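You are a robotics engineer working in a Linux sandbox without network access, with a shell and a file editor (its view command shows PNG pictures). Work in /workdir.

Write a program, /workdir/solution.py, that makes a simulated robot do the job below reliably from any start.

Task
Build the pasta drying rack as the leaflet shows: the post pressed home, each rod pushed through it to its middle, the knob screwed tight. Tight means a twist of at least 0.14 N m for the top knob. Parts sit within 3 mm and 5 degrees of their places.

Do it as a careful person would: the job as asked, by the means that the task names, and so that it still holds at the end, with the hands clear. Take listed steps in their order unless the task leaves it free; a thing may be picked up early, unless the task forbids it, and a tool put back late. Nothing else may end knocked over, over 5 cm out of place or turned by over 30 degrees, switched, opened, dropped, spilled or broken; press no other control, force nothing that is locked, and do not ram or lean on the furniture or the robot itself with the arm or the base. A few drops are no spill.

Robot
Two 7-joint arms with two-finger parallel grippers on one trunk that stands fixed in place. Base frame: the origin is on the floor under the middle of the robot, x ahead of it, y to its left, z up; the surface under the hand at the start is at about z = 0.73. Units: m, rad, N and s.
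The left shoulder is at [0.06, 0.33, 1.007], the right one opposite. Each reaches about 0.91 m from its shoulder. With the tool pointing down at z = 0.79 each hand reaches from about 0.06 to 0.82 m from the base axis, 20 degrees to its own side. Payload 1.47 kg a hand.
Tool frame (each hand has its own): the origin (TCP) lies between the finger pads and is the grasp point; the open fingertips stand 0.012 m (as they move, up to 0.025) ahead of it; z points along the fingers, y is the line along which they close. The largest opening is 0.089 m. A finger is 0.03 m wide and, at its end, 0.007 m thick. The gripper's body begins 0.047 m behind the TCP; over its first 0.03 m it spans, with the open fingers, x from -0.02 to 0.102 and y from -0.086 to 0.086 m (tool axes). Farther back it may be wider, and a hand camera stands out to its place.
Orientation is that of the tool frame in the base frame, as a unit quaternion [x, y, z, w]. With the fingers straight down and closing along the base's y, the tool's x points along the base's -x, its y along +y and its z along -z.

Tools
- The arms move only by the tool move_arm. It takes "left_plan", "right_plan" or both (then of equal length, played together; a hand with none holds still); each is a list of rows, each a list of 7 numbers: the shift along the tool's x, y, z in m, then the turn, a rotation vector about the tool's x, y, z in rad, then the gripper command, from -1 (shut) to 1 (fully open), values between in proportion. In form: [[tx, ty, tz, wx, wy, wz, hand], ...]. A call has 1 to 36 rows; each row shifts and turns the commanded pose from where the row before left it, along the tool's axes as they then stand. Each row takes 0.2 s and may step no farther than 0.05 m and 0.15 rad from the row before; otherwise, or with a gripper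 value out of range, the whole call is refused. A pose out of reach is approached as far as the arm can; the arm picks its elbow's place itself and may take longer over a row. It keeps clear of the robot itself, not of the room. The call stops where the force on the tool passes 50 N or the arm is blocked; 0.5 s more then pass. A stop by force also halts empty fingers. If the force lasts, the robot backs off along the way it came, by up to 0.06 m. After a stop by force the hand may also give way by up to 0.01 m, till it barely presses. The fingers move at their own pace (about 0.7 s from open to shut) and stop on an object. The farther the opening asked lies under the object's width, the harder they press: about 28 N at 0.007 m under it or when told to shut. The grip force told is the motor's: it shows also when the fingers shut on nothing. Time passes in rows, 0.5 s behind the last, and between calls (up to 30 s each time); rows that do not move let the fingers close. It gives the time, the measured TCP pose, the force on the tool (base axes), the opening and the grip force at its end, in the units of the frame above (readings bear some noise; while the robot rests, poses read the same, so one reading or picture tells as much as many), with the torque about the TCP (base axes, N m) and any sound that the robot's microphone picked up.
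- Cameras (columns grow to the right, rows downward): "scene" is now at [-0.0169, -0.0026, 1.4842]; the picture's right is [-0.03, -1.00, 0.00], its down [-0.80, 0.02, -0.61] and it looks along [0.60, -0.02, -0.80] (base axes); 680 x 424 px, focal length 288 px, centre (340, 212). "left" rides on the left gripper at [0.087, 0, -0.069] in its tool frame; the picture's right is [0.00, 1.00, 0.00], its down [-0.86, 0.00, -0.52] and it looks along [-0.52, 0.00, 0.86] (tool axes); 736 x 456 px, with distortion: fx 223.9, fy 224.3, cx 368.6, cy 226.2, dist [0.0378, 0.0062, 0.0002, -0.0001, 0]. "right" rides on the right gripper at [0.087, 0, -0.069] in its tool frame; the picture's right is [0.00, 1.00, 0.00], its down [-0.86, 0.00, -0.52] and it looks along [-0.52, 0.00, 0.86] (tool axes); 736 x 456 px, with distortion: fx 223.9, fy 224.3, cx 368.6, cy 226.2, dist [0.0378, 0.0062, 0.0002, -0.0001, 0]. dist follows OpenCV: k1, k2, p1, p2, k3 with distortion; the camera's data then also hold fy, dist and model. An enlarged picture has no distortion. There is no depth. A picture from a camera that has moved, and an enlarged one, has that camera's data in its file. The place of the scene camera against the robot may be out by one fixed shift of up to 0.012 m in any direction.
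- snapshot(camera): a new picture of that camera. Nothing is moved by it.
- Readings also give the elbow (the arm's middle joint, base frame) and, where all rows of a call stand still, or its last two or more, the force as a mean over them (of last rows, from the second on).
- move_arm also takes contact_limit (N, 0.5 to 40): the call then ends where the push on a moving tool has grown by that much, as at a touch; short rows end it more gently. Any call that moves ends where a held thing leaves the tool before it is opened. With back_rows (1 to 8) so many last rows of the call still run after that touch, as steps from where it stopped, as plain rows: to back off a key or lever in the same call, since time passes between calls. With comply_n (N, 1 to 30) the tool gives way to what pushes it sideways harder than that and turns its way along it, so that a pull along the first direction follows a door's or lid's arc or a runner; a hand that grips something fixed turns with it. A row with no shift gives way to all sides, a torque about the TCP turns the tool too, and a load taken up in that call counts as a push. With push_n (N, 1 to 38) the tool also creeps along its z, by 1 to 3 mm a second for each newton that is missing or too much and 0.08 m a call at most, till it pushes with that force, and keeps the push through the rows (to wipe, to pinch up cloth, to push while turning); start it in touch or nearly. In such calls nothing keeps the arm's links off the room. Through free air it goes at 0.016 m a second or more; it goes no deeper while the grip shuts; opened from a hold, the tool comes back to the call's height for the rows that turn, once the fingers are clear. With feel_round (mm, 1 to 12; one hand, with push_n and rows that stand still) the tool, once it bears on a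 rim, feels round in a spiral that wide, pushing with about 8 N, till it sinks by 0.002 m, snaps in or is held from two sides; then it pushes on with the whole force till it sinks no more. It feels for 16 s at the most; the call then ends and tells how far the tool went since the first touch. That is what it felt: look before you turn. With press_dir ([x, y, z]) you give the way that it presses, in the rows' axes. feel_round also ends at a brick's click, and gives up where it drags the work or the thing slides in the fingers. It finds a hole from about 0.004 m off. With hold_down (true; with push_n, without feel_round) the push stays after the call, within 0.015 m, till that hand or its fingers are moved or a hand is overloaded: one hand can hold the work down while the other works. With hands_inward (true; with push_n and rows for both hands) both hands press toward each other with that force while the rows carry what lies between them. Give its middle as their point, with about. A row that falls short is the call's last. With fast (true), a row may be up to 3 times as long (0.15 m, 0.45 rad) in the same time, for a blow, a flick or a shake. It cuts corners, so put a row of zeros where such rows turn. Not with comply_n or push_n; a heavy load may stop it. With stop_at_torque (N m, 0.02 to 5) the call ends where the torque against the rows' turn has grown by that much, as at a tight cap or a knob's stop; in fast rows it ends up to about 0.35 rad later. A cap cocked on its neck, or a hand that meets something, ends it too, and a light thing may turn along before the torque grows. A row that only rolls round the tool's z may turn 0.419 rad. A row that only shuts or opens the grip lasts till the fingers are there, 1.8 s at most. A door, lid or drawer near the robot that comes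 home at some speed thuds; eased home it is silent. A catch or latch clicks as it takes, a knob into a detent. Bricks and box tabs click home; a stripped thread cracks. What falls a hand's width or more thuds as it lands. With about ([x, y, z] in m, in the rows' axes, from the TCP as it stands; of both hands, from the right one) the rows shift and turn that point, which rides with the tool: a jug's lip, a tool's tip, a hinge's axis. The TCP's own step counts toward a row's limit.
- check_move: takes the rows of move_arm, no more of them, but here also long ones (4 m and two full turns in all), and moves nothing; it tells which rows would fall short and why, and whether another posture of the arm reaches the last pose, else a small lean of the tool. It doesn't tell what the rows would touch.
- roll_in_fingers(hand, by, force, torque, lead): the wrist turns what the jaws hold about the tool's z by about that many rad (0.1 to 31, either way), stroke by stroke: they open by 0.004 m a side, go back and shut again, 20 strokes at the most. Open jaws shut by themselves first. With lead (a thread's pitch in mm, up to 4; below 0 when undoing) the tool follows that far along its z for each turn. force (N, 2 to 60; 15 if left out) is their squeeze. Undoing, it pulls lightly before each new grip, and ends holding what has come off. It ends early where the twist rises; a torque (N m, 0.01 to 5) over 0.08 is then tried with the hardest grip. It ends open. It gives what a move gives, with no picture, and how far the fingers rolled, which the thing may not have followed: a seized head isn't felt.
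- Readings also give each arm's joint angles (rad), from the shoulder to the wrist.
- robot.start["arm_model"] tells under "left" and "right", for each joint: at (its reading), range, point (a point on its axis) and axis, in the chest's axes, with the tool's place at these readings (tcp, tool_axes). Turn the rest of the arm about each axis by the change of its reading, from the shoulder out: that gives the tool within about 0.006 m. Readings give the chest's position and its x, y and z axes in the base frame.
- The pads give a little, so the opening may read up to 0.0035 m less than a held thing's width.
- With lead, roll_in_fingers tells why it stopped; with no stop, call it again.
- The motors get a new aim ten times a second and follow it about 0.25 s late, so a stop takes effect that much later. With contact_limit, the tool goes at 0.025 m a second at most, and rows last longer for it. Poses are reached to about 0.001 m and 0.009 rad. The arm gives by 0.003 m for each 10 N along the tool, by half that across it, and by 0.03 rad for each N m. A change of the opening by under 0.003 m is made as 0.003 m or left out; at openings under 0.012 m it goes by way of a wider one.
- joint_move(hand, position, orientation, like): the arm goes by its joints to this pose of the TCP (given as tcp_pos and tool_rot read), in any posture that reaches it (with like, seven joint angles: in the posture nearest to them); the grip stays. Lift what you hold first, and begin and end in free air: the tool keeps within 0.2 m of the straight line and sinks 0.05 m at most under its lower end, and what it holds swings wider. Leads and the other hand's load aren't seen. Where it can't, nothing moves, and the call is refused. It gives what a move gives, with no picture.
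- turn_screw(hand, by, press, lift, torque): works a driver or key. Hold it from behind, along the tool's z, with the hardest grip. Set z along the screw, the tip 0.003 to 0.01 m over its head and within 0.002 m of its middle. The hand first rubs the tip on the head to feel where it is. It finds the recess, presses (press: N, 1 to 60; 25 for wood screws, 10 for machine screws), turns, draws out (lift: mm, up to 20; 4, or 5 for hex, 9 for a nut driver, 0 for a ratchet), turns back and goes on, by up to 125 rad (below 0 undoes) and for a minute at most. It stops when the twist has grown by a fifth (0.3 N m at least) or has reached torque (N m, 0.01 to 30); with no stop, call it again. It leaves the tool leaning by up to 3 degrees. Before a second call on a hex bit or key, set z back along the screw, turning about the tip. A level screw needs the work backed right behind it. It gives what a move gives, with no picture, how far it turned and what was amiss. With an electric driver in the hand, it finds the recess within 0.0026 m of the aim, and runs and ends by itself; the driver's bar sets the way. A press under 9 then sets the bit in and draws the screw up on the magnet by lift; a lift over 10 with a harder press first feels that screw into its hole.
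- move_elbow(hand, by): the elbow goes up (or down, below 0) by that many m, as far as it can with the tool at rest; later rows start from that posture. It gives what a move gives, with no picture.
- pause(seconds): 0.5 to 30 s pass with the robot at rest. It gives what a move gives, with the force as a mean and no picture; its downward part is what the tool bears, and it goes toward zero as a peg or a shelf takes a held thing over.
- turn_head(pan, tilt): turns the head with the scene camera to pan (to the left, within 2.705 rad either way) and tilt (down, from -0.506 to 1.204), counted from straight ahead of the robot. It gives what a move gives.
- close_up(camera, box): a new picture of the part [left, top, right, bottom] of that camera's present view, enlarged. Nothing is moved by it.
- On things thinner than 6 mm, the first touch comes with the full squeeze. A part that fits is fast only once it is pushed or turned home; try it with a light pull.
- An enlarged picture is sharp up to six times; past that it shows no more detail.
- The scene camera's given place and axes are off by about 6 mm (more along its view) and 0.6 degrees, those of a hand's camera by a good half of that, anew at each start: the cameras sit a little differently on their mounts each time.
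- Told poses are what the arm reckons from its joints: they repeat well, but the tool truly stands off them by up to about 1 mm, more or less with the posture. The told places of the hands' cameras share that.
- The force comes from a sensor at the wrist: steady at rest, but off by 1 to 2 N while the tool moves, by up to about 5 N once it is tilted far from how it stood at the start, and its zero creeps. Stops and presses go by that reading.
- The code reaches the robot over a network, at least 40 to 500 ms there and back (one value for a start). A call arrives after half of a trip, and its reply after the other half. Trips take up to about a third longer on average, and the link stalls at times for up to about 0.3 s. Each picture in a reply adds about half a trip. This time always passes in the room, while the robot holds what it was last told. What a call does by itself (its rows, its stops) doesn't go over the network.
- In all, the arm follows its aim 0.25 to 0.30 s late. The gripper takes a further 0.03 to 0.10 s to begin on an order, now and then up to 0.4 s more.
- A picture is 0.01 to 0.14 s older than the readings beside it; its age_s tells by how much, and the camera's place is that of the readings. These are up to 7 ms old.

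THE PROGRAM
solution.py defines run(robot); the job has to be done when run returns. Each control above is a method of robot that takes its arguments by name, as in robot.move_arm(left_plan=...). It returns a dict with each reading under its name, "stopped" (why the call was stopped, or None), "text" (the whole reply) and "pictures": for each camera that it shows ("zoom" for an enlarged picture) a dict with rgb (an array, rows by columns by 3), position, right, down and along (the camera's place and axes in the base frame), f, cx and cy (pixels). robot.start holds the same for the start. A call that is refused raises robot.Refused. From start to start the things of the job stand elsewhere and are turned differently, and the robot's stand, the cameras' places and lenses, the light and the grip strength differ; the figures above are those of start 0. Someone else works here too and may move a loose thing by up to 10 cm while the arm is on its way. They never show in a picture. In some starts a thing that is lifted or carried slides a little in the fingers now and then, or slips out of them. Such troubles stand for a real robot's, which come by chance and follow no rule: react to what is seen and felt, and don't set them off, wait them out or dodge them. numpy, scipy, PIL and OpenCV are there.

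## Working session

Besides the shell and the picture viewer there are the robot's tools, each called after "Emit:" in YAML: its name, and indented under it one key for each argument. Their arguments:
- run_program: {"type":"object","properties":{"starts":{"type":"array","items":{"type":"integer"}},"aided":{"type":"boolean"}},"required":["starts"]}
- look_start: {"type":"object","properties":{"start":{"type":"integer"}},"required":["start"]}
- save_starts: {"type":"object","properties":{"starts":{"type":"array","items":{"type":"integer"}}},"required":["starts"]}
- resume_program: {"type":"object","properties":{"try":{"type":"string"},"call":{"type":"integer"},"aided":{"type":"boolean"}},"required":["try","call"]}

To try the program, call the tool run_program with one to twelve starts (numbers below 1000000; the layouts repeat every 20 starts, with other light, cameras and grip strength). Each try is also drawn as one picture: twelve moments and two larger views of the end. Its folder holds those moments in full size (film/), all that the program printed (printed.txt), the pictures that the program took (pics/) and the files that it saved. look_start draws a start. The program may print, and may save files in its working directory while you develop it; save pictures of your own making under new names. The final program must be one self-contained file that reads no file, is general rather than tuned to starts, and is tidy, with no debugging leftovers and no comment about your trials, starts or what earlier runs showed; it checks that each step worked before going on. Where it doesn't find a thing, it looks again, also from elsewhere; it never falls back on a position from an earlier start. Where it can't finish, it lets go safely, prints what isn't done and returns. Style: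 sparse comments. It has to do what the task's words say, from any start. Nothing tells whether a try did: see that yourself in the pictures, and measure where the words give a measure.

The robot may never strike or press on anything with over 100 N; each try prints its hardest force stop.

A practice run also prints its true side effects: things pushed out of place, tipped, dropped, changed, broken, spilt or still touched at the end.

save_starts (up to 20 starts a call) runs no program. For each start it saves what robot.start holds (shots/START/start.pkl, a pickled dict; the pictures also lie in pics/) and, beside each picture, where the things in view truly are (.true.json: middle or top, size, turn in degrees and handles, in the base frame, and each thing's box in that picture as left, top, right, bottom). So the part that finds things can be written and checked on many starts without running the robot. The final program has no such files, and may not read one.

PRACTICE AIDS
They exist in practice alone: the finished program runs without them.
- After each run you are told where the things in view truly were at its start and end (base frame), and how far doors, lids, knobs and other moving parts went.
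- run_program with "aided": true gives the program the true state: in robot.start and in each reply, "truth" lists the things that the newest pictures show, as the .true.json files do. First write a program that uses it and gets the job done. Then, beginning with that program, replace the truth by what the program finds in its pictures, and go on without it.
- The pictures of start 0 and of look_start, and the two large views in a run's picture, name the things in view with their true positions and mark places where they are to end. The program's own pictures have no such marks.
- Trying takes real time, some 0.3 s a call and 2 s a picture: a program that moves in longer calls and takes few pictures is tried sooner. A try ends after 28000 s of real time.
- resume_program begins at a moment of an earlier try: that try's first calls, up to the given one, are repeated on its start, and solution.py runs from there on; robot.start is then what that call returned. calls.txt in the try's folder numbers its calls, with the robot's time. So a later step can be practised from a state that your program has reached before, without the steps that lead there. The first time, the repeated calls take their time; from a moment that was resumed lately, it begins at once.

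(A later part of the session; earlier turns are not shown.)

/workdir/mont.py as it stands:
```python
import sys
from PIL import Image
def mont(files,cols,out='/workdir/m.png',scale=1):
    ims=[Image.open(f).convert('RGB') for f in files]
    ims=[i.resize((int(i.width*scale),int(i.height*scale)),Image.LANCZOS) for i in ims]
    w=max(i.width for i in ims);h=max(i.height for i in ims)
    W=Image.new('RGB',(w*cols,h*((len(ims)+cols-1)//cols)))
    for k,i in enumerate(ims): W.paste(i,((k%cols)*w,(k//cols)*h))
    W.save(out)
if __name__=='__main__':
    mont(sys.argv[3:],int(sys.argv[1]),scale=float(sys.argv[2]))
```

```bash
cd /workdir && sed -n 1330,1773p solution.py
```

```text
        left, right = (norm((cells - arm.shoulder)[:, :2], axis=1) for arm in self.arms)
        strain = 0.7 * np.maximum(np.maximum(left, right) - 0.58, 0) + 3 * np.maximum(right - 0.6, 0)
        spot = cells[np.argmax(room - strain - 0.15 * norm(cells - T[:3, 3], axis=1))]
        yaw = ENTRY - HOLES[0][1]
        arm, held = self.pick_foot(LOWER, T, yaw)
        goals = self.facing_out(arm, held, [pose(spot, rot(EZ * (yaw + flip))) for flip in (0, PI)])
        goal = goals[self.bring(arm, [[raised(goal, z) @ inv(held) for z in (0.06, 0)] for goal in goals])]
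        held = self.in_hand(arm, LOWER, held)
        arm.go(raised(goal, 0.03) @ inv(held), step=0.01, contact_limit=8)
        self.lower(arm, (goal @ inv(held))[2, 3] - 0.008)
        T = levelled(arm.tcp @ held)
        self.let_go(arm)
        self.calibrate(T)

    def facing_out(self, arm, held, goals):
        """The goals for a held foot, first those that have the hand's camera away from the robot."""
        return sorted(goals, key=lambda T: -(T @ inv(held))[:3, 0] @ toward(arm.outward(T[:3, 3])))

    def calibrate(self, T):
        """Works out how the cameras sit on their mounts, from views of the lower foot."""
        foot, centre = Body(LOWER, Frame(T, 0.008, [0.001, 0.001, 0.04])), T[:3, 3]
        views = []
        for arm in self.arms:
            self.park(self.other(arm))
            for turn, lean, distance in ((1.6, 0.15, 0.19), (1.6, -0.55, 0.25), (0, -0.2, 0.2), (-1.6, -0.55, 0.25), (-1.6, 0.15, 0.19)):
                with suppress(OutOfReach):
                    azimuths = arm.outward(centre) + turn * np.array([1, 0.7])
                    self.travel(arm, *(self.eyes.stand(arm, centre, a, lean, distance) for a in azimuths), height=0.08, rest=1)
                    views.append(self.eyes.view(arm.side, corners(LOWER, T), 0.02))
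        self.park(self.right)
        views.append(self.eyes.view("scene", corners(LOWER, T), 0.03))
        for name, mount in self.eyes.mount.items():
            mount.restart(*((0.01, 0.012) if name == "scene" else (0.005, 0.008)))
        fit([(view, [foot]) for view in views], 35 * MM)
        failed = min(match(view, foot) for view in views) < GOOD_MATCH
        for mount in self.eyes.mount.values():
            mount.T = mount.prior if failed else mount.T
            mount.restart()
        if failed:
            raise Trouble("the lower foot moved while it was looked at")
        self.rack = foot.frames[0].restart()
        self.table = self.rack.T[2, 3]
        self.built = [foot]

    def mate(self, arm, home, depth, play):
        """Lowers the held part from depth above home into its seat and presses it, to within play."""
        arm.trim(raised(home, depth + 0.003), 0.003)
        arm.move(raised(home, -0.002), step=0.002, contact_limit=5)
        if arm.tcp[2, 3] - home[2, 3] > depth - 0.003:
            arm.press([arm.aim] * 3, 15, feel_round=3)
        arm.press([arm.aim] * 10, 25)
        if arm.tcp[2, 3] - home[2, 3] > play:
            raise Trouble("the part did not go into its seat")

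    def set_cross_foot(self):
        arm, held = self.pick_foot(CROSS, self.find_foot(CROSS))
        goals = self.facing_out(arm, held, [self.rack.T @ spin(EZ * turn) for turn in (PI / 2, -PI / 2)])
        seat = inv(self.rack.T) @ goals[self.bring(arm, [[raised(goal, z) @ inv(held) for z in (0.06, 0)] for goal in goals])]
        held = self.in_hand(arm, CROSS, held)
        for height in (0.036, 0.019):
            arm.trim(raised(self.rack.T @ seat, height) @ inv(held))
            held = self.sight(arm, CROSS, held, [self.eyes.view(name, self.rack_points()) for name in (arm.side, "scene")])
        self.mate(arm, self.rack.T @ seat @ inv(held), 0.015, 0.002)
        self.let_go(arm)
        self.built.append(Body(CROSS, self.rack, Frame(seat, [0.0004, 0.0004, 0], [0, 0, 0.015])))

    def post_grasps(self, T):
        """Grasps round the post's middle, with the camera toward its top."""
        side = unit(np.cross(T[:3, 2], EZ))
        R = np.column_stack([T[:3, 2], side, np.cross(T[:3, 2], side)])
        return [backed(pose(carry(T, along * EZ), R @ rot(EX * roll)), 0.014 if roll else 0.005)
                for along in (0.15, 0.19) for roll in (0, 0.3, -0.3)]

    def set_post(self):
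        arm, top = self.right, FOOT[2] * EZ
        facing_left = toward(arm.outward(self.rack.T[:3, 3]) + 0.3)
        seats = lambda held: sorted((pose(top), pose(top, rot(EZ * PI))), key=lambda S: -(self.rack.T @ S @ inv(held))[:3, 2] @ facing_left)
        onward = lambda held: [[raised(self.rack.T @ seat, z) @ inv(held) for z in (0.07, 0)] for seat in seats(held)]
        self.park(self.left)
        held = self.pick(arm, POST, self.post_grasps, 0.062, onward)
        seat = seats(held)[self.bring(arm, onward(held))]
        held = self.in_hand(arm, POST, held)
        mouth = carry(self.rack.T, top)
        area = mouth + np.array(list(product((-0.04, 0.04), (-0.04, 0.04), (-0.03, 0.1))))
        for height in (0.039, 0.031):
            arm.trim(raised(self.rack.T @ seat, height) @ inv(held))
            views = [self.from_side(mouth, area), self.eyes.view("scene", np.vstack([area, mouth + 0.34 * EZ]))]
            held = self.sight(arm, POST, held, views)
        arm.heard.clear()
        self.mate(arm, self.rack.T @ seat @ inv(held), TENON[2], TENON[2] / 2)
        self.let_go(arm)
        self.post = Body(POST, self.rack, Frame(seat))
        self.built.append(self.post)

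    def post_top(self):
        return carry(self.post.T, POST_HEIGHT * EZ)

    def post_is_home(self):
        sounds = [line for line in self.right.heard if "snap" in line or "pop" in line]
        return bool(sounds) and "snap" in sounds[-1]

    def press_post(self):
        """Unless it has snapped in, presses the post with a fingertip on either side of its stud."""
        arm = self.right
        self.park(*self.arms)
        self.find_rack()
        for _ in range(2):
            if self.post_is_home():
                return
            arm.width = 0.018
            goal = pose(self.post_top() + fingertip(arm.width) * EZ, down(ENTRY - PI))
            self.travel(arm, raised(goal, 0.025), height=0.38, rest=1)
            arm.move(raised(goal, -0.005), step=0.004, contact_limit=4)
            arm.press([arm.aim] * 14, 38)
            proud = arm.tcp[2, 3] - goal[2, 3]
            arm.width = 0.024
            arm.go(raised(goal, 0.04))
        if proud > 3.5 * MM and not self.post_is_home():
            raise Trouble("the post will not go home")

    def turn_rack(self, k):
        """The right hand takes the post by its top, astride the top rod, turns hole k to the entry side and holds it there."""
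        arm = self.right
        for _ in range(3):  # the post may slide in the fingers
            top = self.post_top() - 0.012 * EZ
            turn = wrap(ENTRY - heading(self.post.T[:3, :3] @ toward(HOLES[k][1])), PI)
            azimuth = ENTRY + wrap(HOLES[max([k, *self.rods])][1] - HOLES[k][1], PI)
            grasps = [(pose(top, down(a - turn)), pose(top, down(a))) for a in (azimuth - PI, azimuth)]
            start, end = grasps[0]
            far, off = arm.miss(start)
            if far < 0.01 and abs(turn) < 0.08 and not arm.width:
                return
            if far < 0.01 and off < 0.55:
                arm.grip(0.048)
            else:
                self.free(arm)
                arm.width = 0.065
                start, end = grasps[self.travel(arm, *([raised(a, 0.07), a, b] for a, b in grasps), height=0.38)]
                arm.go(start, step=0.02, contact_limit=6)
            arm.trim(start)
            if abs(arm.grip(0) - 2 * POST_RADIUS) > 0.003:
                raise Trouble("the post's top was missed")
            arm.move(end, raised(end, -0.002), turn=0.07, rest=1)
            self.rack.T = pose(top, rot(EZ * turn)) @ pose(-top) @ self.rack.T
            self.find_rack()

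    def rod_grasps(self, T):
        """Grasps at the rod's middle, then toward its ends, then from the side; the fingers go deeper where it lies in the comb."""
        outward = T[:3, 2] * np.sign(T[:3, 2] @ toward(self.left.outward(T[:3, 3]) + 0.5))
        in_comb = abs(T[2, 3] - self.table - 0.024) < 0.005 and abs(T[2, 2]) < 0.03
        below = 0.0107 if in_comb else 0.0048
        grasps = []
        for holds in (((0, STEEP, 0), (-0.025, STEEP, 0), (0.045, STEEP, 0)),
                      ((0.09, STEEP, 0), (0.045, LEANS[1], 0), (0.1, LEANS[1], 0)),
                      tuple(product((0, 0.045), [STEEP], (0.2, -0.2, 0.35, -0.35)))):
            for back, (along, lean, side) in product((outward, -outward), holds):
                depth = fingertip(0.019) - (below - 0.015 * (np.sin(lean) + abs(side))) / np.cos(lean)
                grasps.append(lengthwise(T[:3, 3], back, EZ) @ spin(EZ * side) @ rod_hold(along, depth, lean))
        return grasps

    def feed(self, goal, axis, zero):
        """Slides the held rod along axis till the tool is abreast of goal, giving way to side loads."""
        arm, ease, stops = self.left, np.zeros(3), 0
        for _ in range(12):
            rest = (goal[:3, 3] - arm.tcp[:3, 3]) @ axis
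            if abs(rest) < 0.6 * MM or stops > 4 or arm.opening < 0.008:
                return
            way, start = axis * np.sign(rest), pose(ease) @ arm.aim
            end = pose(way * np.clip(abs(rest) - ease @ way, 1.2 * MM, 0.05)) @ start
            stopped = bool(arm.move(start, end, step=0.0025, contact_limit=3, rest=3))
            stops += stopped
            side = np.cross(way, np.cross(arm.force - zero, way))
            ease = unit(side) * (0.5 + 0.3 * min(norm(side), 4)) * MM * (norm(side) > 0.8) - way * 0.002 * stopped

    def enter_rod(self, k):
        """Brings a rod and pushes its tip through hole k."""
        arm, (height, angle) = self.left, HOLES[k]
        entry = lengthwise(carry(self.post.T, height * EZ), toward(ENTRY), EZ)
        onward = lambda held: [[raised(poised(entry, held, 0.06), 0.03), poised(entry, held, -FIRST_STROKE)]]
        held = self.pick(arm, ROD, self.rod_grasps, 0.019, onward)
        lay, self.last_rod = arm.tcp @ held, None
        arm.go(raised(arm.aim, 0.02), step=0.01)
        self.bring(arm, onward(held))
        self.turn_rack(k)
        facing_entry = np.sign(self.post.T[:3, :3] @ toward(angle) @ toward(ENTRY))
        hole = self.post.frames[1].T @ lengthwise(height * EZ, toward(angle) * facing_entry, EZ)
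        for _ in range(3):
            for gap in (0.025, 0.008):
                arm.go(poised(self.rack.T @ hole, held, gap), step=0.01, rest=2, contact_limit=5)
                mouth = carry(self.rack.T @ hole, POST_RADIUS * EZ)
                views = [self.eyes.view(arm.side), self.eyes.view(arm.side, np.array([mouth, arm.tcp[:3, 3]]), 0.03),
                         self.eyes.view("scene", np.vstack([self.rack_points(), corners(ROD, arm.tcp @ held)]))]
                held = self.sight(arm, ROD, held, views)
            axis = self.rack.T @ hole
            arm.trim(poised(axis, held, 0.004))
            self.feed(poised(axis, held, -FIRST_STROKE), axis[:3, 2], arm.force)
            offset = (inv(axis) @ arm.tcp @ held)[2, 3]
            if offset < ROD_HALF + (-0.012 if arm.opening > 0.008 else 0.012):
                arm.load, self.last_rod = None, lay
                self.rods[k] = Body(ROD, self.rack, Frame(hole), Frame(hanging(offset)))
                return
            if arm.opening < 0.008:
                raise Trouble("the rod has slipped")
            arm.move(poised(axis, held, 0.025), step=0.003, contact_limit=15)
        raise Trouble("the rod would not go into its hole")

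    def fit_rods(self, views, rods):
        """Measures rods in their holes. Gives how well each matches."""
        for reach in (4 * MM, 10 * MM):
            for rod in rods:
                seat, slide = rod.frames[2], slide_to_ends(views, rod.T, 0.06, self.built, rod)
                if abs(slide) > 2.5 * MM:
                    seat.T = hanging(seat.T[2, 3] + slide)
                seat.restart([0.0003, 0.0003, 0.005], SWAY)
            self.measure(views, rods, reach)
            for rod in rods:
                rod.frames[2].restart()
            shares = [max(match(view, rod, self.built) for view in views) for rod in rods]
            if min(shares) > GOOD_MATCH:
                break
        return shares

    def rod_offset(self, k, lean):
        """Looks down on the end of rod k. Gives how far its middle stands out of the post, toward the left hand."""
        arm, rod, flip = self.left, self.rods[k], spin(EY * PI)
        if rod.T[:3, 2] @ toward(ENTRY) < 0:
            rod.frames[1].T, rod.frames[2].T = rod.frames[1].T @ flip, flip @ rod.frames[2].T @ flip
        end, clear = carry(rod.T, ROD_HALF * EZ), rod.T @ rod_hold(ROD_HALF + 0.045, 0.008, lean)
        above = pose(end + 0.08 * EZ, rot(EZ * 0.35)) @ pose(-end) @ clear
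        if arm.miss(clear)[0] < 0.25 and norm(carry(inv(rod.T), arm.aim[:3, 3])[:2]) < 0.035:
            arm.grip(0.028)
            arm.go(clear, above, step=0.025, rest=1)
        else:
            arm.width = 0.028
            self.travel(arm, [above, clear, rod.T @ rod_hold(ROD_HALF - 0.025, 0.008, lean)], height=0.3, rest=1)
        area = np.vstack([self.rack_points(), corners(ROD, rod.T)])
        share, = self.fit_rods([self.eyes.view(arm.side), self.eyes.view("scene", area, 0.03)], [rod])
        if share < 0.3:
            del self.rods[k]
        if share < GOOD_MATCH:
            raise Trouble("the rod is not where it was left")
        return rod.frames[2].T[2, 3]

    def straddle(self, T, lean):
        """Brings the open left fingers onto the end of the rod at T."""
        self.left.go(T @ rod_hold(ROD_HALF + 0.045, 0.008, lean), step=0.025)
        self.left.go(T @ rod_hold(ROD_HALF - 0.025, 0.008, lean), step=0.02, rest=3, contact_limit=6)

    def centre_rod(self, k):
        """Takes rod k by its end and pushes it to its middle."""
        arm, rod = self.left, self.rods[k]
        lean = STEEP if k == max(self.rods) else FLAT
        for _ in range(6):
            offset = self.rod_offset(k, lean)
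            if abs(offset) < 1.4 * MM:
                return
            axis = chain(rod.frames[:2])
            self.straddle(axis @ hanging(offset), lean)
            zero, held = arm.force, inv(arm.tcp) @ axis @ hanging(offset)
            held[1, 3] -= carry(held, (ROD_HALF - 0.025) * EZ)[1]
            if abs(arm.grip(0) - 2 * ROD_RADIUS) > 0.003:
                continue
            if offset > 2 * POST_RADIUS:
                arm.go(raised(axis @ pose(EZ * offset) @ inv(held), 0.001), step=0.002, rest=3)
            self.feed(axis @ inv(held), axis[:3, 2], zero)
            rod.frames[2].T = hanging((inv(axis) @ arm.tcp @ held)[2, 3])
        raise Trouble("the rod would not go to its middle")

    def set_rod(self, k):
        """A rod that has to be searched for is fetched before the right hand takes the post, as that arm hides the table."""
        if k in self.rods or self.last_rod is not None:
            self.turn_rack(k)
        if k not in self.rods:
            self.enter_rod(k)
        self.centre_rod(k)

    def check_rods(self):
        """Looks all rods over, and centres again any that have shifted."""
        arm, rods = self.left, dict(self.rods)
        self.recover()
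        self.find_rack()
        area = np.vstack([corners(body.shape, body.T) for body in self.parts])
        views = [self.eyes.view("scene", area)]
        arm.width = 0.01
        self.travel(arm, *(self.eyes.stand(arm, carry(self.post.T, 0.2 * EZ), ENTRY + turn, 0.6, 0.38) for turn in (0, 0.4)), height=0.3, rest=1)
        views.append(self.eyes.view(arm.side, area))
        for rod in rods.values():
            rod.frames[2].restart(0, SWAY)
        self.measure(views, rods.values())
        shares = self.fit_rods(views, rods.values())
        self.park(arm)
        good = [k for k, share in zip(rods, shares) if share > 0.4 and abs(rods[k].frames[2].T[2, 3]) < 2.2 * MM]
        strays = [k for k in range(len(HOLES)) if k not in good]
        for k in strays:
            self.set_rod(k)
            self.park(arm)
        if strays:
            self.turn_rack(len(HOLES) - 1)
            self.recover()

    def knob_grasps(self, T):
        """Grasps from above; those come first that leave the knob most nearly in line with the fingers."""
        centre, up = middle(KNOB, T), T[:3, 2] if T[2, 2] < 0.998 else EZ
        natural = self.right.outward(centre)
        rated = []
        for azimuth in (*(natural + np.arange(-4, 5) * 0.45), heading(up), heading(up) + PI):
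            slant = np.clip(np.arctan2(up @ toward(azimuth), up[2]), *LEANS)
            for lean, side in product({slant, 0, 0.25, -0.25, -0.5, *LEANS}, (0, 0.3, -0.3)):
                R = down(azimuth, lean) @ rot(EX * side)
                skew = norm(between(up, -R[:, 2]))
                cost = (skew > 0.07) + skew + 0.3 * abs(wrap(azimuth - natural)) + 0.2 * abs(lean) + abs(side)
                if abs(up @ R[:, 1]) < 0.45:
                    rated.append((cost, pose(centre + 0.005 * EZ - 0.01 * R[:, 2], R)))
        return [grasp for _, grasp in sorted(rated, key=lambda item: item[0])]

    def fetch_knob(self):
        """Gets the knob into the right hand, in line with the fingers and with the wrist bent the usual way.
        Failing that, stands it on bare wood and takes it anew."""
        arm = self.right
        self.park(*self.arms)
        cells, room = self.bare_spots(0.08)
        reach = norm((cells - arm.shoulder)[:, :2], axis=1)
        room -= np.maximum(0.3 - norm(self.from_rack(cells), axis=1), 0) + np.maximum(np.abs(reach - 0.45) - 0.15, 0)
        for _ in range(5):
            held = self.pick(arm, KNOB, self.knob_grasps, 0.049)
            if held[2, 2] < -0.997 and arm.joints[5] > 0:
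                return held
            spot = cells[np.argmax(room - 0.05 * norm(cells - arm.tcp[:3, 3], axis=1))]
            lean = np.clip(np.arctan2(-held[0, 2], -held[2, 2]), *LEANS)
            turns = [down(arm.outward(spot) + turn, lean) for turn in (0, -0.8, 0.8, -1.6, 1.6)]
            goals = [pose(spot + KNOB_RADIUS * EZ - R @ middle(KNOB, held), R) for R in turns]
            self.put_down(arm, *sorted(goals, key=lambda goal: not self.suits(arm, goal, backed(goal, 0.06))))
        raise Trouble("the knob will not stand upright")

    def knob_area(self):
        return self.post_top() + np.array(list(product((-0.03, 0.03), (-0.03, 0.03), (-0.08, 0.06))))

    def set_knob(self):
        """Brings the knob and leaves it on its stud."""
        arm = self.right
        held = self.fetch_knob()

        def holding(height):
            R = rot(between(KNOB_HOLD @ held[:3, 2], EZ)) @ KNOB_HOLD
            return pose(self.post_top() + height * EZ - R @ held[:3, 3], R)

        beside = self.rack.T[:3, 3] + 0.25 * unit(self.from_rack(arm.aim[:3, 3])) + 0.08 * EZ
        with suppress(OutOfReach):  # it would roll far if it fell, so it is only lifted next to the rack
            self.travel(arm, pose(beside, arm.aim[:3, :3]), height=0.08, step=0.025)
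        self.bring(arm, [[holding(0.035), holding(0.0)]])
        held = self.in_hand(arm, KNOB, held)
        for _ in range(3):
            for height in (0.022, 0.017):
                if held[2, 2] > -np.cos(12 * DEG):
                    raise Trouble("the knob has tilted in the fingers")
                arm.trim(holding(height))
                views = [self.from_side(self.post_top(), self.knob_area()), self.eyes.view("scene", self.knob_area()),
                         self.eyes.view("scene", self.rack_points())]
                held = self.sight(arm, KNOB, held, views)
            arm.trim(holding(0.015))
            arm.move(holding(0.0), step=0.0015, contact_limit=3)
            gap = (arm.tcp @ held)[2, 3] - self.post_top()[2]
            if gap < STUD_HEIGHT - 2.5 * MM:
                arm.grip(0.048)
                arm.load = None
                self.knob = Body(KNOB, self.rack, Frame(pose(EZ * (FOOT[2] + POST_HEIGHT))), Frame(pose(EZ * gap)))
                return
        raise Trouble("the knob would not go onto its stud")

    def knob_gap(self):
        """Measures how far the knob stands above the post."""
        views = [self.eyes.view("scene", self.knob_area()), self.eyes.view("scene", self.rack_points())]
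        seat = self.knob.frames[2].restart([0.0003, 0.0003, 0.005], [0.03, 0.03, 0])
        self.measure(views, [self.knob], 6 * MM)
        seat.restart()
        if match(views[0], self.knob, self.built) < 0.45:
            self.knob = None
            raise Trouble("the knob is not on the post")
        return seat.T[2, 3]

    def screw_knob(self):
        """Screws the knob down and tight, while the left fingers keep the top rod from swinging round."""
        arm, top = self.right, len(HOLES) - 1
        if self.knob is None:
            self.set_knob()
        gap = self.knob_gap()
        goal = pose(self.post_top() + (gap + KNOB_HEIGHT - 0.001) * EZ, KNOB_HOLD)
        if arm.miss(goal)[0] > 0.01:
            arm.width = 0.06
            self.travel(arm, [raised(goal, 0.035), goal], height=0.39)
        arm.trim(goal)
        self.rod_offset(top, FLAT)
        self.straddle(self.rods[top].T, FLAT)
        self.left.grip(0.017)
        stiff = any(arm.roll(5 * PI, 0.1) for _ in range(4))
        self.knob.frames[2].T = pose(EZ * (arm.tcp[2, 3] - goal[2, 3] + gap))
        if self.knob_gap() > 2.5 * MM:
            if stiff:
                arm.roll(-5 * PI, 0.3)
            raise Trouble("the knob did not run down its thread")
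        if not any(arm.roll(1.0, torque) for torque in (TIGHT, TIGHT, 0.8 * TIGHT)):
            raise Trouble("the knob did not come tight")

    def steps(self):
        yield "lay the lower foot", self.set_lower_foot, ()
        yield "fit the cross foot", self.set_cross_foot, ()
        yield "stand the post in the feet", self.set_post, ()
        yield "press the post home", self.press_post, ()
        for k in range(len(HOLES)):
            yield f"rod {k + 1}", self.set_rod, (k,)
        yield "check the rods", self.check_rods, ()
        yield "check the post", self.press_post, ()
        yield "screw the knob tight", self.screw_knob, ()
        yield "look the rack over", self.check_rods, ()

    def attempt(self, name, step, arguments):
        for again in range(7):
            try:
                if again:
                    self.recover()
                if again and self.rack:
                    self.find_rack()
                step(*arguments)
                return True
            except (Trouble, self.robot.Refused) as trouble:
                print(f"{name}: {trouble}")
        return False

    def work(self):
        steps = list(self.steps())
        while steps and self.attempt(*steps[0]):
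            steps.pop(0)
        if not steps:
            print("the rack is built")
            return
        for arm in self.arms:
            with suppress(Trouble, self.robot.Refused):
                self.free(arm)
                self.park(arm)
        print("not done:", ", ".join(name for name, _, _ in steps))


def run(robot):
    Job(robot).work()
```

```bash
cd /workdir && grep -n "#" solution.py; echo ----; grep -n -i "trial\|start [0-9]\|debug\|earlier\|TODO\|aided\|truth\|sleep\|pause(" solution.py; echo ----; grep -n "print(" solution.py; echo ---; for d in runs/038_*; do echo -n "$d: "; grep -c roll_in_fingers $d/calls.txt; done; python3 mont.py 4 0.5 $(for d in runs/038_*; do ls $d/film/* | tail -n 1; done); ls runs/038_start184/film
```

```text
96:# The kit's dimensions; FOOT, NOTCH, MORTISE and TENON are half-widths, then the height.
107:KNOB_PITCH = 1.0  # mm a turn
656:ARM_LENGTH, WRIST = 0.71, 0.247  # shoulder to wrist, wrist to TCP
657:# Balls (x, y, z, radius) round the gripper's body, its camera and the wrist, in the tool frame.
676:        self.load = self.source = None  # the loose part it carries, in the tool frame, and where it took it
861:TURNED_OVER = [0.86 - PI, 0.78, PI - 0.84, 2.18, -0.56, 1.55, 0.2]  # the same, with the shoulder the other way round
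862:CROSSING, OVER_RACK = 0.115, 0.42  # heights above the table
1069:        if shape is ROD and self.last_rod is not None:  # its neighbour on the rack's side has to go before the rack overhangs it
1126:            arm.grip(width + 0.0035)  # the fingers are thicker above their tips and must pass what lies beside
1155:                    else:  # views from two sides disagree till the cameras are calibrated
1240:ENTRY = 95 * DEG  # the side from which the rods go in
1242:PLAY, SWAY = 0.88 * MM, [0.015, 0.015, 0]  # of a rod in its hole
1243:STEEP, FLAT = 0.2, 0.7  # how far the hand leans out from the rack at a rod
1244:LEANS = (-0.9, 0.45)  # how far the hand can lean at the table
1246:TIGHT = 0.22  # N m, with a margin over what the task asks
1453:        for _ in range(3):  # the post may slide in the fingers
1677:        with suppress(OutOfReach):  # it would roll far if it fell, so it is only lifted next to the rack
----
811:        self.read(self.robot.pause(seconds=0.5))
----
1755:                print(f"{name}: {trouble}")
1763:            print("the rack is built")
1769:        print("not done:", ", ".join(name for name, _, _ in steps))
---
runs/038_start168: 4
runs/038_start169: 4
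runs/038_start170: 4
runs/038_start171: 4
runs/038_start179: 4
runs/038_start180: 4
runs/038_start181: 4
runs/038_start182: 4
runs/038_start183: 4
runs/038_start184: 4
runs/038_start187: 4
runs/038_start196: 4
00_0s.png
01_39s.png
02_86s.png
03_123s.png
04_182s.png
05_285s.png
06_407s.png
07_636s.png
08_750s.png
09_882s.png
10_1118s.png
11_1259s.png
```

View /workdir/m.png

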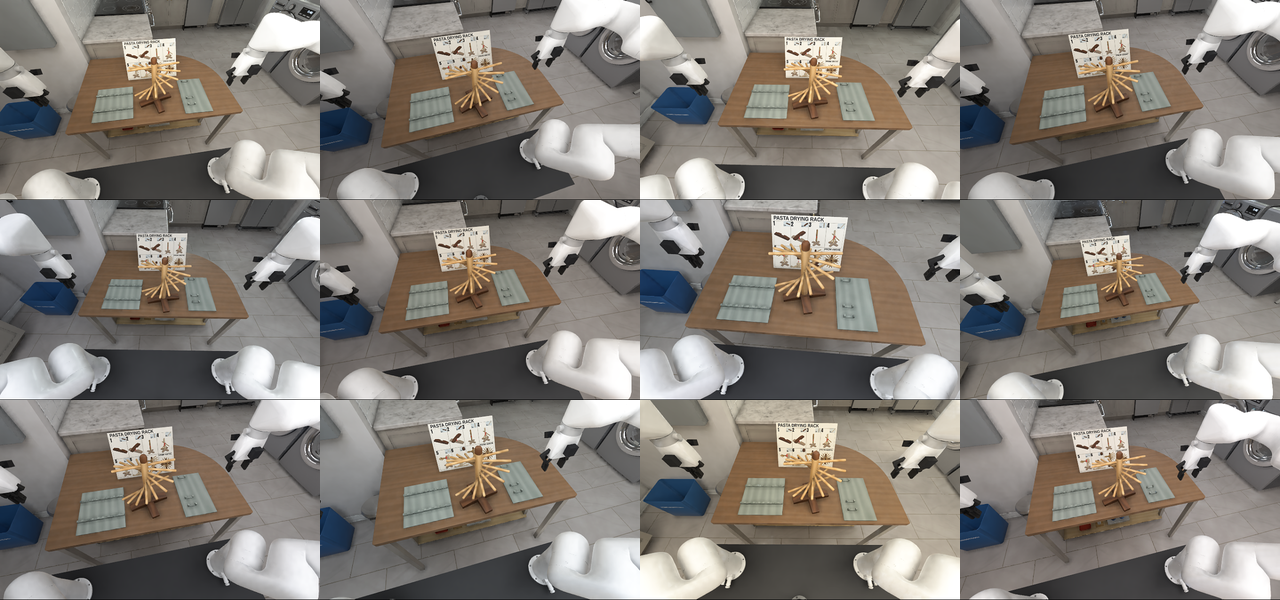

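```bash
cd /workdir && grep -n -A12 "def roll" solution.py; sed -n 803,815p solution.py; for d in runs/038_*; do echo -n "$d: "; grep -n -B1 roll_in_fingers $d/calls.txt | awk '/roll_in/{printf "%s(%.0fs) ", $1, $2-p} {p=$2}'; echo; done; grep -h -i "twist" runs/034_start*/printed.txt | cut -c1-260 | tail -n 4
```

```text
799:    def roll(self, by, torque):
800-        """Turns the knob between the fingers. Gives whether the twist rose to the torque."""
801-        stopped = self.read(self.robot.roll_in_fingers(hand=self.side, by=by, torque=torque, lead=float(np.sign(by)) * KNOB_PITCH))
802-        self.aim, self.width = self.tcp.copy(), self.opening
803-        return "torque" in (stopped or "")
804-
805-    def grip(self, width):
806-        self.width = width
807-        self.play([self.aim])
808-        return self.opening
809-
810-    def rest(self):
811-        self.read(self.robot.pause(seconds=0.5))
        return "torque" in (stopped or "")

    def grip(self, width):
        self.width = width
        self.play([self.aim])
        return self.opening

    def rest(self):
        self.read(self.robot.pause(seconds=0.5))
        self.aim = self.tcp.copy()


class Eyes:
runs/038_start168: 686:686(64s) 687:687(65s) 688:688(37s) 691:691(13s) 
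runs/038_start169: 666:666(62s) 667:667(62s) 668:668(36s) 671:671(12s) 
runs/038_start170: 685:685(61s) 686:686(63s) 687:687(36s) 690:690(13s) 
runs/038_start171: 669:669(62s) 670:670(64s) 671:671(36s) 674:674(12s) 
runs/038_start179: 737:737(63s) 738:738(63s) 739:739(37s) 742:742(13s) 
runs/038_start180: 811:811(64s) 812:812(65s) 813:813(37s) 816:816(13s) 
runs/038_start181: 663:663(63s) 664:664(62s) 665:665(37s) 668:668(13s) 
runs/038_start182: 698:698(63s) 699:699(62s) 700:700(36s) 703:703(12s) 
runs/038_start183: 658:658(62s) 659:659(62s) 660:660(36s) 663:663(12s) 
runs/038_start184: 695:695(63s) 696:696(64s) 697:697(38s) 700:700(13s) 
runs/038_start187: 662:662(63s) 663:663(63s) 664:664(36s) 667:667(13s) 
runs/038_start196: 731:731(62s) 732:732(64s) 733:733(36s) 736:736(13s) 
```

Emit:
run_program:
  starts: [172,173,174,175,177,178,185,186,199,204]

```text
start 172: the program ran to its end; ended at 1314 s after 688 calls; force stops 0; side effects: none; picture: runs/039_start172/film.png
truly, at the start (base frame, m): lower rack foot middle [0.64, -0.055, 0.745], turned -92.0 degrees; notched cross foot middle [0.679, -0.447, 0.753], turned 70.0 degrees; drying rod middle [0.59, 0.364, 0.754], turned 0.0 degrees; drying rod middle [0.59, 0.334, 0.754], turned 0.0 degrees; drying rod middle [0.59, 0.304, 0.754], turned 0.0 degrees; drying rod middle [0.59, 0.274, 0.754], turned 0.0 degrees; drying rod middle [0.59, 0.244, 0.754], turned 0.0 degrees; drying rod middle [0.59, 0.214, 0.754], turned 0.0 degrees; drying rod middle [0.59, 0.186, 0.754], turned 0.0 degrees; drying rod middle [0.59, 0.154, 0.754], turned 0.0 degrees; drying rod middle [0.59, 0.124, 0.754], turned 0.0 degrees; drilled post middle [0.597, -0.318, 0.762], turned -89.0 degrees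; top knob middle [0.475, -0.377, 0.753], turned -41.0 degrees; post board middle [0.595, -0.356, 0.744], turned -89.0 degrees; rod board middle [0.59, 0.245, 0.741], turned -90.0 degrees
truly, at the end (base frame, m): lower rack foot middle [0.541, -0.047, 0.745], turned -167.0 degrees; notched cross foot middle [0.541, -0.047, 0.745], turned 13.0 degrees; drying rod middle [0.541, -0.049, 1.038], turned 94.0 degrees; drying rod middle [0.541, -0.048, 1.018], turned 74.0 degrees; drying rod middle [0.54, -0.048, 0.999], turned 54.0 degrees; drying rod middle [0.541, -0.047, 0.979], turned 34.0 degrees; drying rod middle [0.54, -0.047, 0.96], turned 14.0 degrees; drying rod middle [0.54, -0.047, 0.94], turned -6.0 degrees; drying rod middle [0.541, -0.047, 0.921], turned -26.0 degrees; drying rod middle [0.541, -0.047, 0.901], turned -46.0 degrees; drying rod middle [0.54, -0.046, 0.882], turned -66.0 degrees; drilled post middle [0.541, -0.047, 0.903], turned -167.0 degrees; top knob middle [0.541, -0.047, 1.076], turned -71.0 degrees; post board middle [0.594, -0.356, 0.744], turned -89.0 degrees; rod board middle [0.59, 0.244, 0.741], turned -90.0 degrees
the rack is built

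start 173: the program ran to its end; ended at 1530 s after 688 calls; force stops 0; side effects: none; picture: runs/039_start173/film.png
truly, at the start (base frame, m): lower rack foot middle [0.693, -0.042, 0.745], turned -89.0 degrees; notched cross foot middle [0.708, -0.476, 0.751], turned -73.0 degrees; drying rod middle [0.64, 0.364, 0.754], turned 0.0 degrees; drying rod middle [0.64, 0.334, 0.754], turned 0.0 degrees; drying rod middle [0.64, 0.304, 0.754], turned 0.0 degrees; drying rod middle [0.64, 0.274, 0.754], turned 0.0 degrees; drying rod middle [0.64, 0.244, 0.754], turned 0.0 degrees; drying rod middle [0.64, 0.214, 0.754], turned 0.0 degrees; drying rod middle [0.64, 0.186, 0.754], turned 0.0 degrees; drying rod middle [0.64, 0.154, 0.754], turned 0.0 degrees; drying rod middle [0.64, 0.124, 0.754], turned 0.0 degrees; drilled post middle [0.647, -0.315, 0.762], turned -91.0 degrees; top knob middle [0.492, -0.441, 0.753], turned 142.0 degrees; rod board middle [0.64, 0.245, 0.741], turned -90.0 degrees; post board middle [0.643, -0.353, 0.744], turned -91.0 degrees
truly, at the end (base frame, m): lower rack foot middle [0.587, -0.039, 0.745], turned -168.0 degrees; notched cross foot middle [0.587, -0.039, 0.745], turned -167.0 degrees; drying rod middle [0.587, -0.041, 1.038], turned 94.0 degrees; drying rod middle [0.587, -0.039, 1.018], turned 71.0 degrees; drying rod middle [0.587, -0.039, 0.999], turned 51.0 degrees; drying rod middle [0.587, -0.039, 0.979], turned 32.0 degrees; drying rod middle [0.586, -0.039, 0.96], turned 12.0 degrees; drying rod middle [0.587, -0.039, 0.94], turned -9.0 degrees; drying rod middle [0.585, -0.038, 0.921], turned -28.0 degrees; drying rod middle [0.586, -0.039, 0.901], turned -49.0 degrees; drying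 rod middle [0.587, -0.038, 0.882], turned -69.0 degrees; drilled post middle [0.587, -0.039, 0.903], turned -167.0 degrees; top knob middle [0.587, -0.039, 1.076], turned 120.0 degrees; post board middle [0.643, -0.353, 0.744], turned -91.0 degrees
the rack is built

start 174: the program ran to its end; ended at 1221 s after 699 calls; force stops 0; side effects: none; picture: runs/039_start174/film.png
truly, at the start (base frame, m): lower rack foot middle [0.566, -0.053, 0.745], turned -173.0 degrees; notched cross foot middle [0.647, -0.483, 0.75], turned 104.0 degrees; drying rod middle [0.54, 0.364, 0.754], turned 0.0 degrees; drying rod middle [0.54, 0.334, 0.754], turned 0.0 degrees; drying rod middle [0.54, 0.304, 0.754], turned 0.0 degrees; drying rod middle [0.54, 0.274, 0.754], turned 0.0 degrees; drying rod middle [0.54, 0.244, 0.754], turned 0.0 degrees; drying rod middle [0.54, 0.214, 0.754], turned 0.0 degrees; drying rod middle [0.54, 0.186, 0.754], turned 0.0 degrees; drying rod middle [0.54, 0.154, 0.754], turned 0.0 degrees; drying rod middle [0.54, 0.124, 0.754], turned 0.0 degrees; drilled post middle [0.558, -0.307, 0.762], turned -90.0 degrees; top knob middle [0.485, -0.48, 0.745], turned 71.0 degrees; rod board middle [0.54, 0.245, 0.741], turned -90.0 degrees; post board middle [0.555, -0.345, 0.744], turned -90.0 degrees
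truly, at the end (base frame, m): lower rack foot middle [0.488, -0.068, 0.745], turned 19.0 degrees; notched cross foot middle [0.488, -0.068, 0.745], turned 19.0 degrees; drying rod middle [0.488, -0.068, 1.038], turned 99.0 degrees; drying rod middle [0.488, -0.068, 1.018], turned 79.0 degrees; drying rod middle [0.487, -0.068, 0.999], turned 59.0 degrees; drying rod middle [0.488, -0.068, 0.979], turned 39.0 degrees; drying rod middle [0.487, -0.068, 0.96], turned 18.0 degrees; drying rod middle [0.487, -0.068, 0.94], turned -1.0 degrees; drying rod middle [0.487, -0.068, 0.921], turned -21.0 degrees; drying rod middle [0.487, -0.068, 0.901], turned -41.0 degrees; drying rod middle [0.487, -0.067, 0.882], turned -61.0 degrees; drilled post middle [0.488, -0.068, 0.903], turned -161.0 degrees; top knob middle [0.488, -0.068, 1.076], turned 61.0 degrees; post board middle [0.555, -0.345, 0.744], turned -90.0 degrees; rod board middle [0.54, 0.244, 0.741], turned -90.0 degrees
the rack is built

start 175: the program ran to its end; ended at 1292 s after 706 calls; force stops 0; side effects: none; picture: runs/039_start175/film.png
truly, at the start (base frame, m): lower rack foot middle [0.569, -0.064, 0.745], turned -91.0 degrees; notched cross foot middle [0.563, -0.482, 0.751], turned -133.0 degrees; drying rod middle [0.54, 0.364, 0.754], turned 0.0 degrees; drying rod middle [0.54, 0.334, 0.754], turned 0.0 degrees; drying rod middle [0.54, 0.304, 0.754], turned 0.0 degrees; drying rod middle [0.54, 0.274, 0.754], turned 0.0 degrees; drying rod middle [0.54, 0.244, 0.754], turned 0.0 degrees; drying rod middle [0.54, 0.214, 0.754], turned 0.0 degrees; drying rod middle [0.54, 0.186, 0.754], turned 0.0 degrees; drying rod middle [0.54, 0.154, 0.754], turned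 0.0 degrees; drying rod middle [0.54, 0.124, 0.754], turned 0.0 degrees; drilled post middle [0.558, -0.307, 0.762], turned -90.0 degrees; top knob middle [0.484, -0.251, 0.753], turned -62.0 degrees; rod board middle [0.54, 0.245, 0.741], turned -90.0 degrees
truly, at the end (base frame, m): lower rack foot middle [0.498, -0.071, 0.745], turned -168.0 degrees; notched cross foot middle [0.498, -0.071, 0.745], turned -167.0 degrees; drying rod middle [0.498, -0.072, 1.038], turned 94.0 degrees; drying rod middle [0.498, -0.071, 1.018], turned 71.0 degrees; drying rod middle [0.498, -0.071, 0.999], turned 51.0 degrees; drying rod middle [0.498, -0.07, 0.979], turned 31.0 degrees; drying rod middle [0.497, -0.071, 0.96], turned 12.0 degrees; drying rod middle [0.497, -0.07, 0.94], turned -8.0 degrees; drying rod middle [0.497, -0.07, 0.921], turned -27.0 degrees; drying rod middle [0.498, -0.07, 0.901], turned -47.0 degrees; drying rod middle [0.498, -0.071, 0.882], turned -68.0 degrees; drilled post middle [0.498, -0.071, 0.903], turned -168.0 degrees; top knob middle [0.498, -0.071, 1.076], turned -60.0 degrees; post board middle [0.549, -0.351, 0.744], turned -88.0 degrees; rod board middle [0.54, 0.244, 0.741], turned -90.0 degrees
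the rack is built

start 177: the program ran to its end; ended at 1420 s after 770 calls; force stops 0; side effects: none; picture: runs/039_start177/film.png
truly, at the start (base frame, m): lower rack foot middle [0.56, -0.045, 0.745], turned -101.0 degrees; notched cross foot middle [0.595, -0.4, 0.753], turned -90.0 degrees; drying rod middle [0.54, 0.364, 0.754], turned 0.0 degrees; drying rod middle [0.54, 0.334, 0.754], turned 0.0 degrees; drying rod middle [0.54, 0.304, 0.754], turned 0.0 degrees; drying rod middle [0.54, 0.274, 0.754], turned 0.0 degrees; drying rod middle [0.54, 0.244, 0.754], turned 0.0 degrees; drying rod middle [0.54, 0.214, 0.754], turned 0.0 degrees; drying rod middle [0.54, 0.186, 0.754], turned 0.0 degrees; drying rod middle [0.54, 0.154, 0.754], turned 0.0 degrees; drying rod middle [0.54, 0.124, 0.754], turned 0.0 degrees; drilled post middle [0.558, -0.307, 0.762], turned -90.0 degrees; top knob middle [0.488, -0.483, 0.745], turned 154.0 degrees; post board middle [0.555, -0.345, 0.744], turned -90.0 degrees; rod board middle [0.54, 0.245, 0.741], turned -90.0 degrees; pasta rack leaflet middle [0.87, -0.065, 0.863], turned -90.0 degrees
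truly, at the end (base frame, m): lower rack foot middle [0.478, -0.062, 0.745], turned 11.0 degrees; notched cross foot middle [0.478, -0.062, 0.745], turned -169.0 degrees; drying rod middle [0.478, -0.062, 1.038], turned 93.0 degrees; drying rod middle [0.478, -0.062, 1.018], turned 72.0 degrees; drying rod middle [0.478, -0.062, 0.999], turned 52.0 degrees; drying rod middle [0.478, -0.062, 0.979], turned 32.0 degrees; drying rod middle [0.477, -0.062, 0.96], turned 12.0 degrees; drying rod middle [0.477, -0.062, 0.94], turned -8.0 degrees; drying rod middle [0.479, -0.062, 0.921], turned -28.0 degrees; drying rod middle [0.478, -0.062, 0.901], turned -48.0 degrees; drying rod middle [0.478, -0.062, 0.882], turned -68.0 degrees; drilled post middle [0.478, -0.062, 0.903], turned -169.0 degrees; top knob middle [0.478, -0.062, 1.076], turned 137.0 degrees; post board middle [0.555, -0.345, 0.744], turned -90.0 degrees; rod board middle [0.54, 0.244, 0.741], turned -90.0 degrees
the rack is built

start 178: the program ran to its end; ended at 1526 s after 676 calls; force stops 0; side effects: none; picture: runs/039_start178/film.png
truly, at the start (base frame, m): lower rack foot middle [0.573, -0.083, 0.745], turned -89.0 degrees; notched cross foot middle [0.484, -0.529, 0.745], turned 86.0 degrees; drying rod middle [0.54, 0.314, 0.754], turned 0.0 degrees; drying rod middle [0.54, 0.284, 0.754], turned 0.0 degrees; drying rod middle [0.54, 0.254, 0.754], turned 0.0 degrees; drying rod middle [0.54, 0.224, 0.754], turned 0.0 degrees; drying rod middle [0.54, 0.194, 0.754], turned 0.0 degrees; drying rod middle [0.54, 0.164, 0.754], turned 0.0 degrees; drying rod middle [0.54, 0.136, 0.754], turned 0.0 degrees; drying rod middle [0.54, 0.104, 0.754], turned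 0.0 degrees; drying rod middle [0.54, 0.074, 0.754], turned 0.0 degrees; drilled post middle [0.558, -0.357, 0.762], turned -90.0 degrees; top knob middle [0.432, -0.417, 0.753], turned 143.0 degrees; rod board middle [0.54, 0.195, 0.741], turned -90.0 degrees; post board middle [0.555, -0.395, 0.744], turned -90.0 degrees
truly, at the end (base frame, m): lower rack foot middle [0.49, -0.131, 0.745], turned -165.0 degrees; notched cross foot middle [0.49, -0.131, 0.745], turned 15.0 degrees; drying rod middle [0.49, -0.131, 1.038], turned 96.0 degrees; drying rod middle [0.49, -0.132, 1.018], turned 76.0 degrees; drying rod middle [0.49, -0.132, 0.999], turned 56.0 degrees; drying rod middle [0.49, -0.132, 0.979], turned 36.0 degrees; drying rod middle [0.489, -0.132, 0.96], turned 16.0 degrees; drying rod middle [0.49, -0.131, 0.94], turned -4.0 degrees; drying rod middle [0.489, -0.131, 0.921], turned -24.0 degrees; drying rod middle [0.49, -0.131, 0.901], turned -44.0 degrees; drying rod middle [0.49, -0.132, 0.882], turned -64.0 degrees; drilled post middle [0.49, -0.131, 0.903], turned -165.0 degrees; top knob middle [0.49, -0.131, 1.076], turned 116.0 degrees; post board middle [0.554, -0.396, 0.744], turned -90.0 degrees; rod board middle [0.54, 0.194, 0.741], turned -90.0 degrees
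the rack is built

start 185: the program ran to its end; ended at 1143 s after 680 calls; force stops 0; side effects: none; picture: runs/039_start185/film.png
truly, at the start (base frame, m): lower rack foot middle [0.624, -0.129, 0.745], turned -85.0 degrees; notched cross foot middle [0.654, -0.535, 0.75], turned 76.0 degrees; drying rod middle [0.59, 0.314, 0.754], turned 0.0 degrees; drying rod middle [0.59, 0.284, 0.754], turned 0.0 degrees; drying rod middle [0.59, 0.254, 0.754], turned 0.0 degrees; drying rod middle [0.59, 0.224, 0.754], turned 0.0 degrees; drying rod middle [0.59, 0.194, 0.754], turned 0.0 degrees; drying rod middle [0.59, 0.164, 0.754], turned 0.0 degrees; drying rod middle [0.59, 0.136, 0.754], turned 0.0 degrees; drying rod middle [0.59, 0.104, 0.754], turned 0.0 degrees; drying rod middle [0.59, 0.074, 0.754], turned 0.0 degrees; drilled post middle [0.592, -0.363, 0.762], turned -89.0 degrees; top knob middle [0.529, -0.421, 0.753], turned -45.0 degrees; rod board middle [0.59, 0.195, 0.741], turned -90.0 degrees; post board middle [0.59, -0.401, 0.744], turned -89.0 degrees
truly, at the end (base frame, m): lower rack foot middle [0.534, -0.105, 0.745], turned -167.0 degrees; notched cross foot middle [0.534, -0.105, 0.745], turned 14.0 degrees; drying rod middle [0.534, -0.104, 1.038], turned 95.0 degrees; drying rod middle [0.533, -0.106, 1.018], turned 74.0 degrees; drying rod middle [0.533, -0.106, 0.999], turned 55.0 degrees; drying rod middle [0.534, -0.105, 0.979], turned 34.0 degrees; drying rod middle [0.533, -0.105, 0.96], turned 14.0 degrees; drying rod middle [0.532, -0.105, 0.94], turned -6.0 degrees; drying rod middle [0.533, -0.105, 0.921], turned -26.0 degrees; drying rod middle [0.533, -0.105, 0.901], turned -46.0 degrees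; drying rod middle [0.534, -0.106, 0.882], turned -66.0 degrees; drilled post middle [0.534, -0.105, 0.903], turned -167.0 degrees; top knob middle [0.534, -0.105, 1.076], turned -70.0 degrees; post board middle [0.59, -0.401, 0.744], turned -89.0 degrees
the rack is built

start 186: the program ran to its end; ended at 1273 s after 701 calls; force stops 0; side effects: none; picture: runs/039_start186/film.png
truly, at the start (base frame, m): lower rack foot middle [0.569, 0.055, 0.745], turned -95.0 degrees; notched cross foot middle [0.468, -0.363, 0.75], turned -90.0 degrees; drying rod middle [0.54, 0.464, 0.754], turned 0.0 degrees; drying rod middle [0.54, 0.434, 0.754], turned 0.0 degrees; drying rod middle [0.54, 0.404, 0.754], turned 0.0 degrees; drying rod middle [0.54, 0.374, 0.754], turned 0.0 degrees; drying rod middle [0.54, 0.344, 0.754], turned 0.0 degrees; drying rod middle [0.54, 0.314, 0.754], turned 0.0 degrees; drying rod middle [0.54, 0.286, 0.754], turned 0.0 degrees; drying rod middle [0.54, 0.254, 0.754], turned 0.0 degrees; drying rod middle [0.54, 0.224, 0.754], turned 0.0 degrees; drilled post middle [0.558, -0.207, 0.762], turned -90.0 degrees; top knob middle [0.581, -0.265, 0.753], turned -2.0 degrees; rod board middle [0.54, 0.345, 0.741], turned -90.0 degrees; post board middle [0.555, -0.245, 0.744], turned -90.0 degrees
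truly, at the end (base frame, m): lower rack foot middle [0.506, 0.027, 0.745], turned 15.0 degrees; notched cross foot middle [0.506, 0.027, 0.745], turned -165.0 degrees; drying rod middle [0.506, 0.026, 1.038], turned 97.0 degrees; drying rod middle [0.506, 0.027, 1.018], turned 75.0 degrees; drying rod middle [0.506, 0.026, 0.999], turned 55.0 degrees; drying rod middle [0.506, 0.027, 0.979], turned 36.0 degrees; drying rod middle [0.505, 0.027, 0.96], turned 16.0 degrees; drying rod middle [0.505, 0.028, 0.94], turned -4.0 degrees; drying rod middle [0.505, 0.028, 0.921], turned -24.0 degrees; drying rod middle [0.505, 0.028, 0.901], turned -44.0 degrees; drying rod middle [0.506, 0.027, 0.882], turned -64.0 degrees; drilled post middle [0.506, 0.027, 0.903], turned -165.0 degrees; top knob middle [0.506, 0.027, 1.076], turned -45.0 degrees; rod board middle [0.54, 0.344, 0.741], turned -90.0 degrees; post board middle [0.555, -0.245, 0.744], turned -90.0 degrees
the rack is built

start 199: the program ran to its end; ended at 1245 s after 737 calls; force stops 0; side effects: none; picture: runs/039_start199/film.png
truly, at the start (base frame, m): lower rack foot middle [0.616, -0.032, 0.745], turned 97.0 degrees; notched cross foot middle [0.643, -0.417, 0.751], turned -130.0 degrees; drying rod middle [0.59, 0.414, 0.754], turned 0.0 degrees; drying rod middle [0.59, 0.384, 0.754], turned 0.0 degrees; drying rod middle [0.59, 0.354, 0.754], turned 0.0 degrees; drying rod middle [0.59, 0.324, 0.754], turned 0.0 degrees; drying rod middle [0.59, 0.294, 0.754], turned 0.0 degrees; drying rod middle [0.59, 0.264, 0.754], turned 0.0 degrees; drying rod middle [0.59, 0.236, 0.754], turned 0.0 degrees; drying rod middle [0.59, 0.204, 0.754], turned 0.0 degrees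; drying rod middle [0.59, 0.174, 0.754], turned 0.0 degrees; drilled post middle [0.608, -0.257, 0.762], turned -90.0 degrees; top knob middle [0.426, -0.394, 0.75], turned -135.0 degrees; rod board middle [0.59, 0.295, 0.741], turned -90.0 degrees
truly, at the end (base frame, m): lower rack foot middle [0.535, 0.002, 0.745], turned 17.0 degrees; notched cross foot middle [0.535, 0.002, 0.745], turned -164.0 degrees; drying rod middle [0.535, 0.0, 1.038], turned 98.0 degrees; drying rod middle [0.535, 0.002, 1.018], turned 78.0 degrees; drying rod middle [0.535, 0.002, 0.999], turned 57.0 degrees; drying rod middle [0.534, 0.002, 0.979], turned 37.0 degrees; drying rod middle [0.534, 0.002, 0.96], turned 17.0 degrees; drying rod middle [0.534, 0.002, 0.94], turned -2.0 degrees; drying rod middle [0.535, 0.002, 0.921], turned -23.0 degrees; drying rod middle [0.535, 0.001, 0.901], turned -43.0 degrees; drying rod middle [0.535, 0.001, 0.882], turned -62.0 degrees; drilled post middle [0.535, 0.002, 0.903], turned -163.0 degrees; top knob middle [0.535, 0.002, 1.076], turned -172.0 degrees; rod board middle [0.59, 0.295, 0.741], turned -90.0 degrees; post board middle [0.605, -0.295, 0.744], turned -90.0 degrees
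the rack is built

start 204: the program ran to its end; ended at 1376 s after 700 calls; force stops 0; side effects: none; picture: runs/039_start204/film.png
truly, at the start (base frame, m): lower rack foot middle [0.623, -0.139, 0.745], turned -95.0 degrees; notched cross foot middle [0.702, -0.554, 0.752], turned 82.0 degrees; drying rod middle [0.59, 0.264, 0.754], turned 0.0 degrees; drying rod middle [0.59, 0.234, 0.754], turned 0.0 degrees; drying rod middle [0.59, 0.204, 0.754], turned 0.0 degrees; drying rod middle [0.59, 0.174, 0.754], turned 0.0 degrees; drying rod middle [0.59, 0.144, 0.754], turned 0.0 degrees; drying rod middle [0.59, 0.114, 0.754], turned 0.0 degrees; drying rod middle [0.59, 0.086, 0.754], turned 0.0 degrees; drying rod middle [0.59, 0.054, 0.754], turned 0.0 degrees; drying rod middle [0.59, 0.024, 0.754], turned 0.0 degrees; drilled post middle [0.608, -0.407, 0.762], turned -90.0 degrees; top knob middle [0.433, -0.576, 0.745], turned -77.0 degrees; rod board middle [0.59, 0.145, 0.741], turned -90.0 degrees; post board middle [0.605, -0.445, 0.744], turned -90.0 degrees
truly, at the end (base frame, m): lower rack foot middle [0.55, -0.158, 0.745], turned 12.0 degrees; notched cross foot middle [0.55, -0.158, 0.745], turned 12.0 degrees; drying rod middle [0.55, -0.161, 1.038], turned 94.0 degrees; drying rod middle [0.55, -0.159, 1.018], turned 71.0 degrees; drying rod middle [0.55, -0.159, 0.999], turned 51.0 degrees; drying rod middle [0.55, -0.158, 0.979], turned 32.0 degrees; drying rod middle [0.551, -0.158, 0.96], turned 11.0 degrees; drying rod middle [0.551, -0.158, 0.94], turned -9.0 degrees; drying rod middle [0.551, -0.159, 0.921], turned -29.0 degrees; drying rod middle [0.551, -0.158, 0.901], turned -49.0 degrees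; drying rod middle [0.55, -0.158, 0.882], turned -69.0 degrees; drilled post middle [0.55, -0.158, 0.903], turned -168.0 degrees; top knob middle [0.55, -0.158, 1.076], turned -80.0 degrees; post board middle [0.605, -0.445, 0.744], turned -90.0 degrees
fit the cross foot: the right hand fell short by 0.323 m (stopped in row 7 (right hand): the held thing left the tool; the commanded pose is now the measured one)
the rack is built
```

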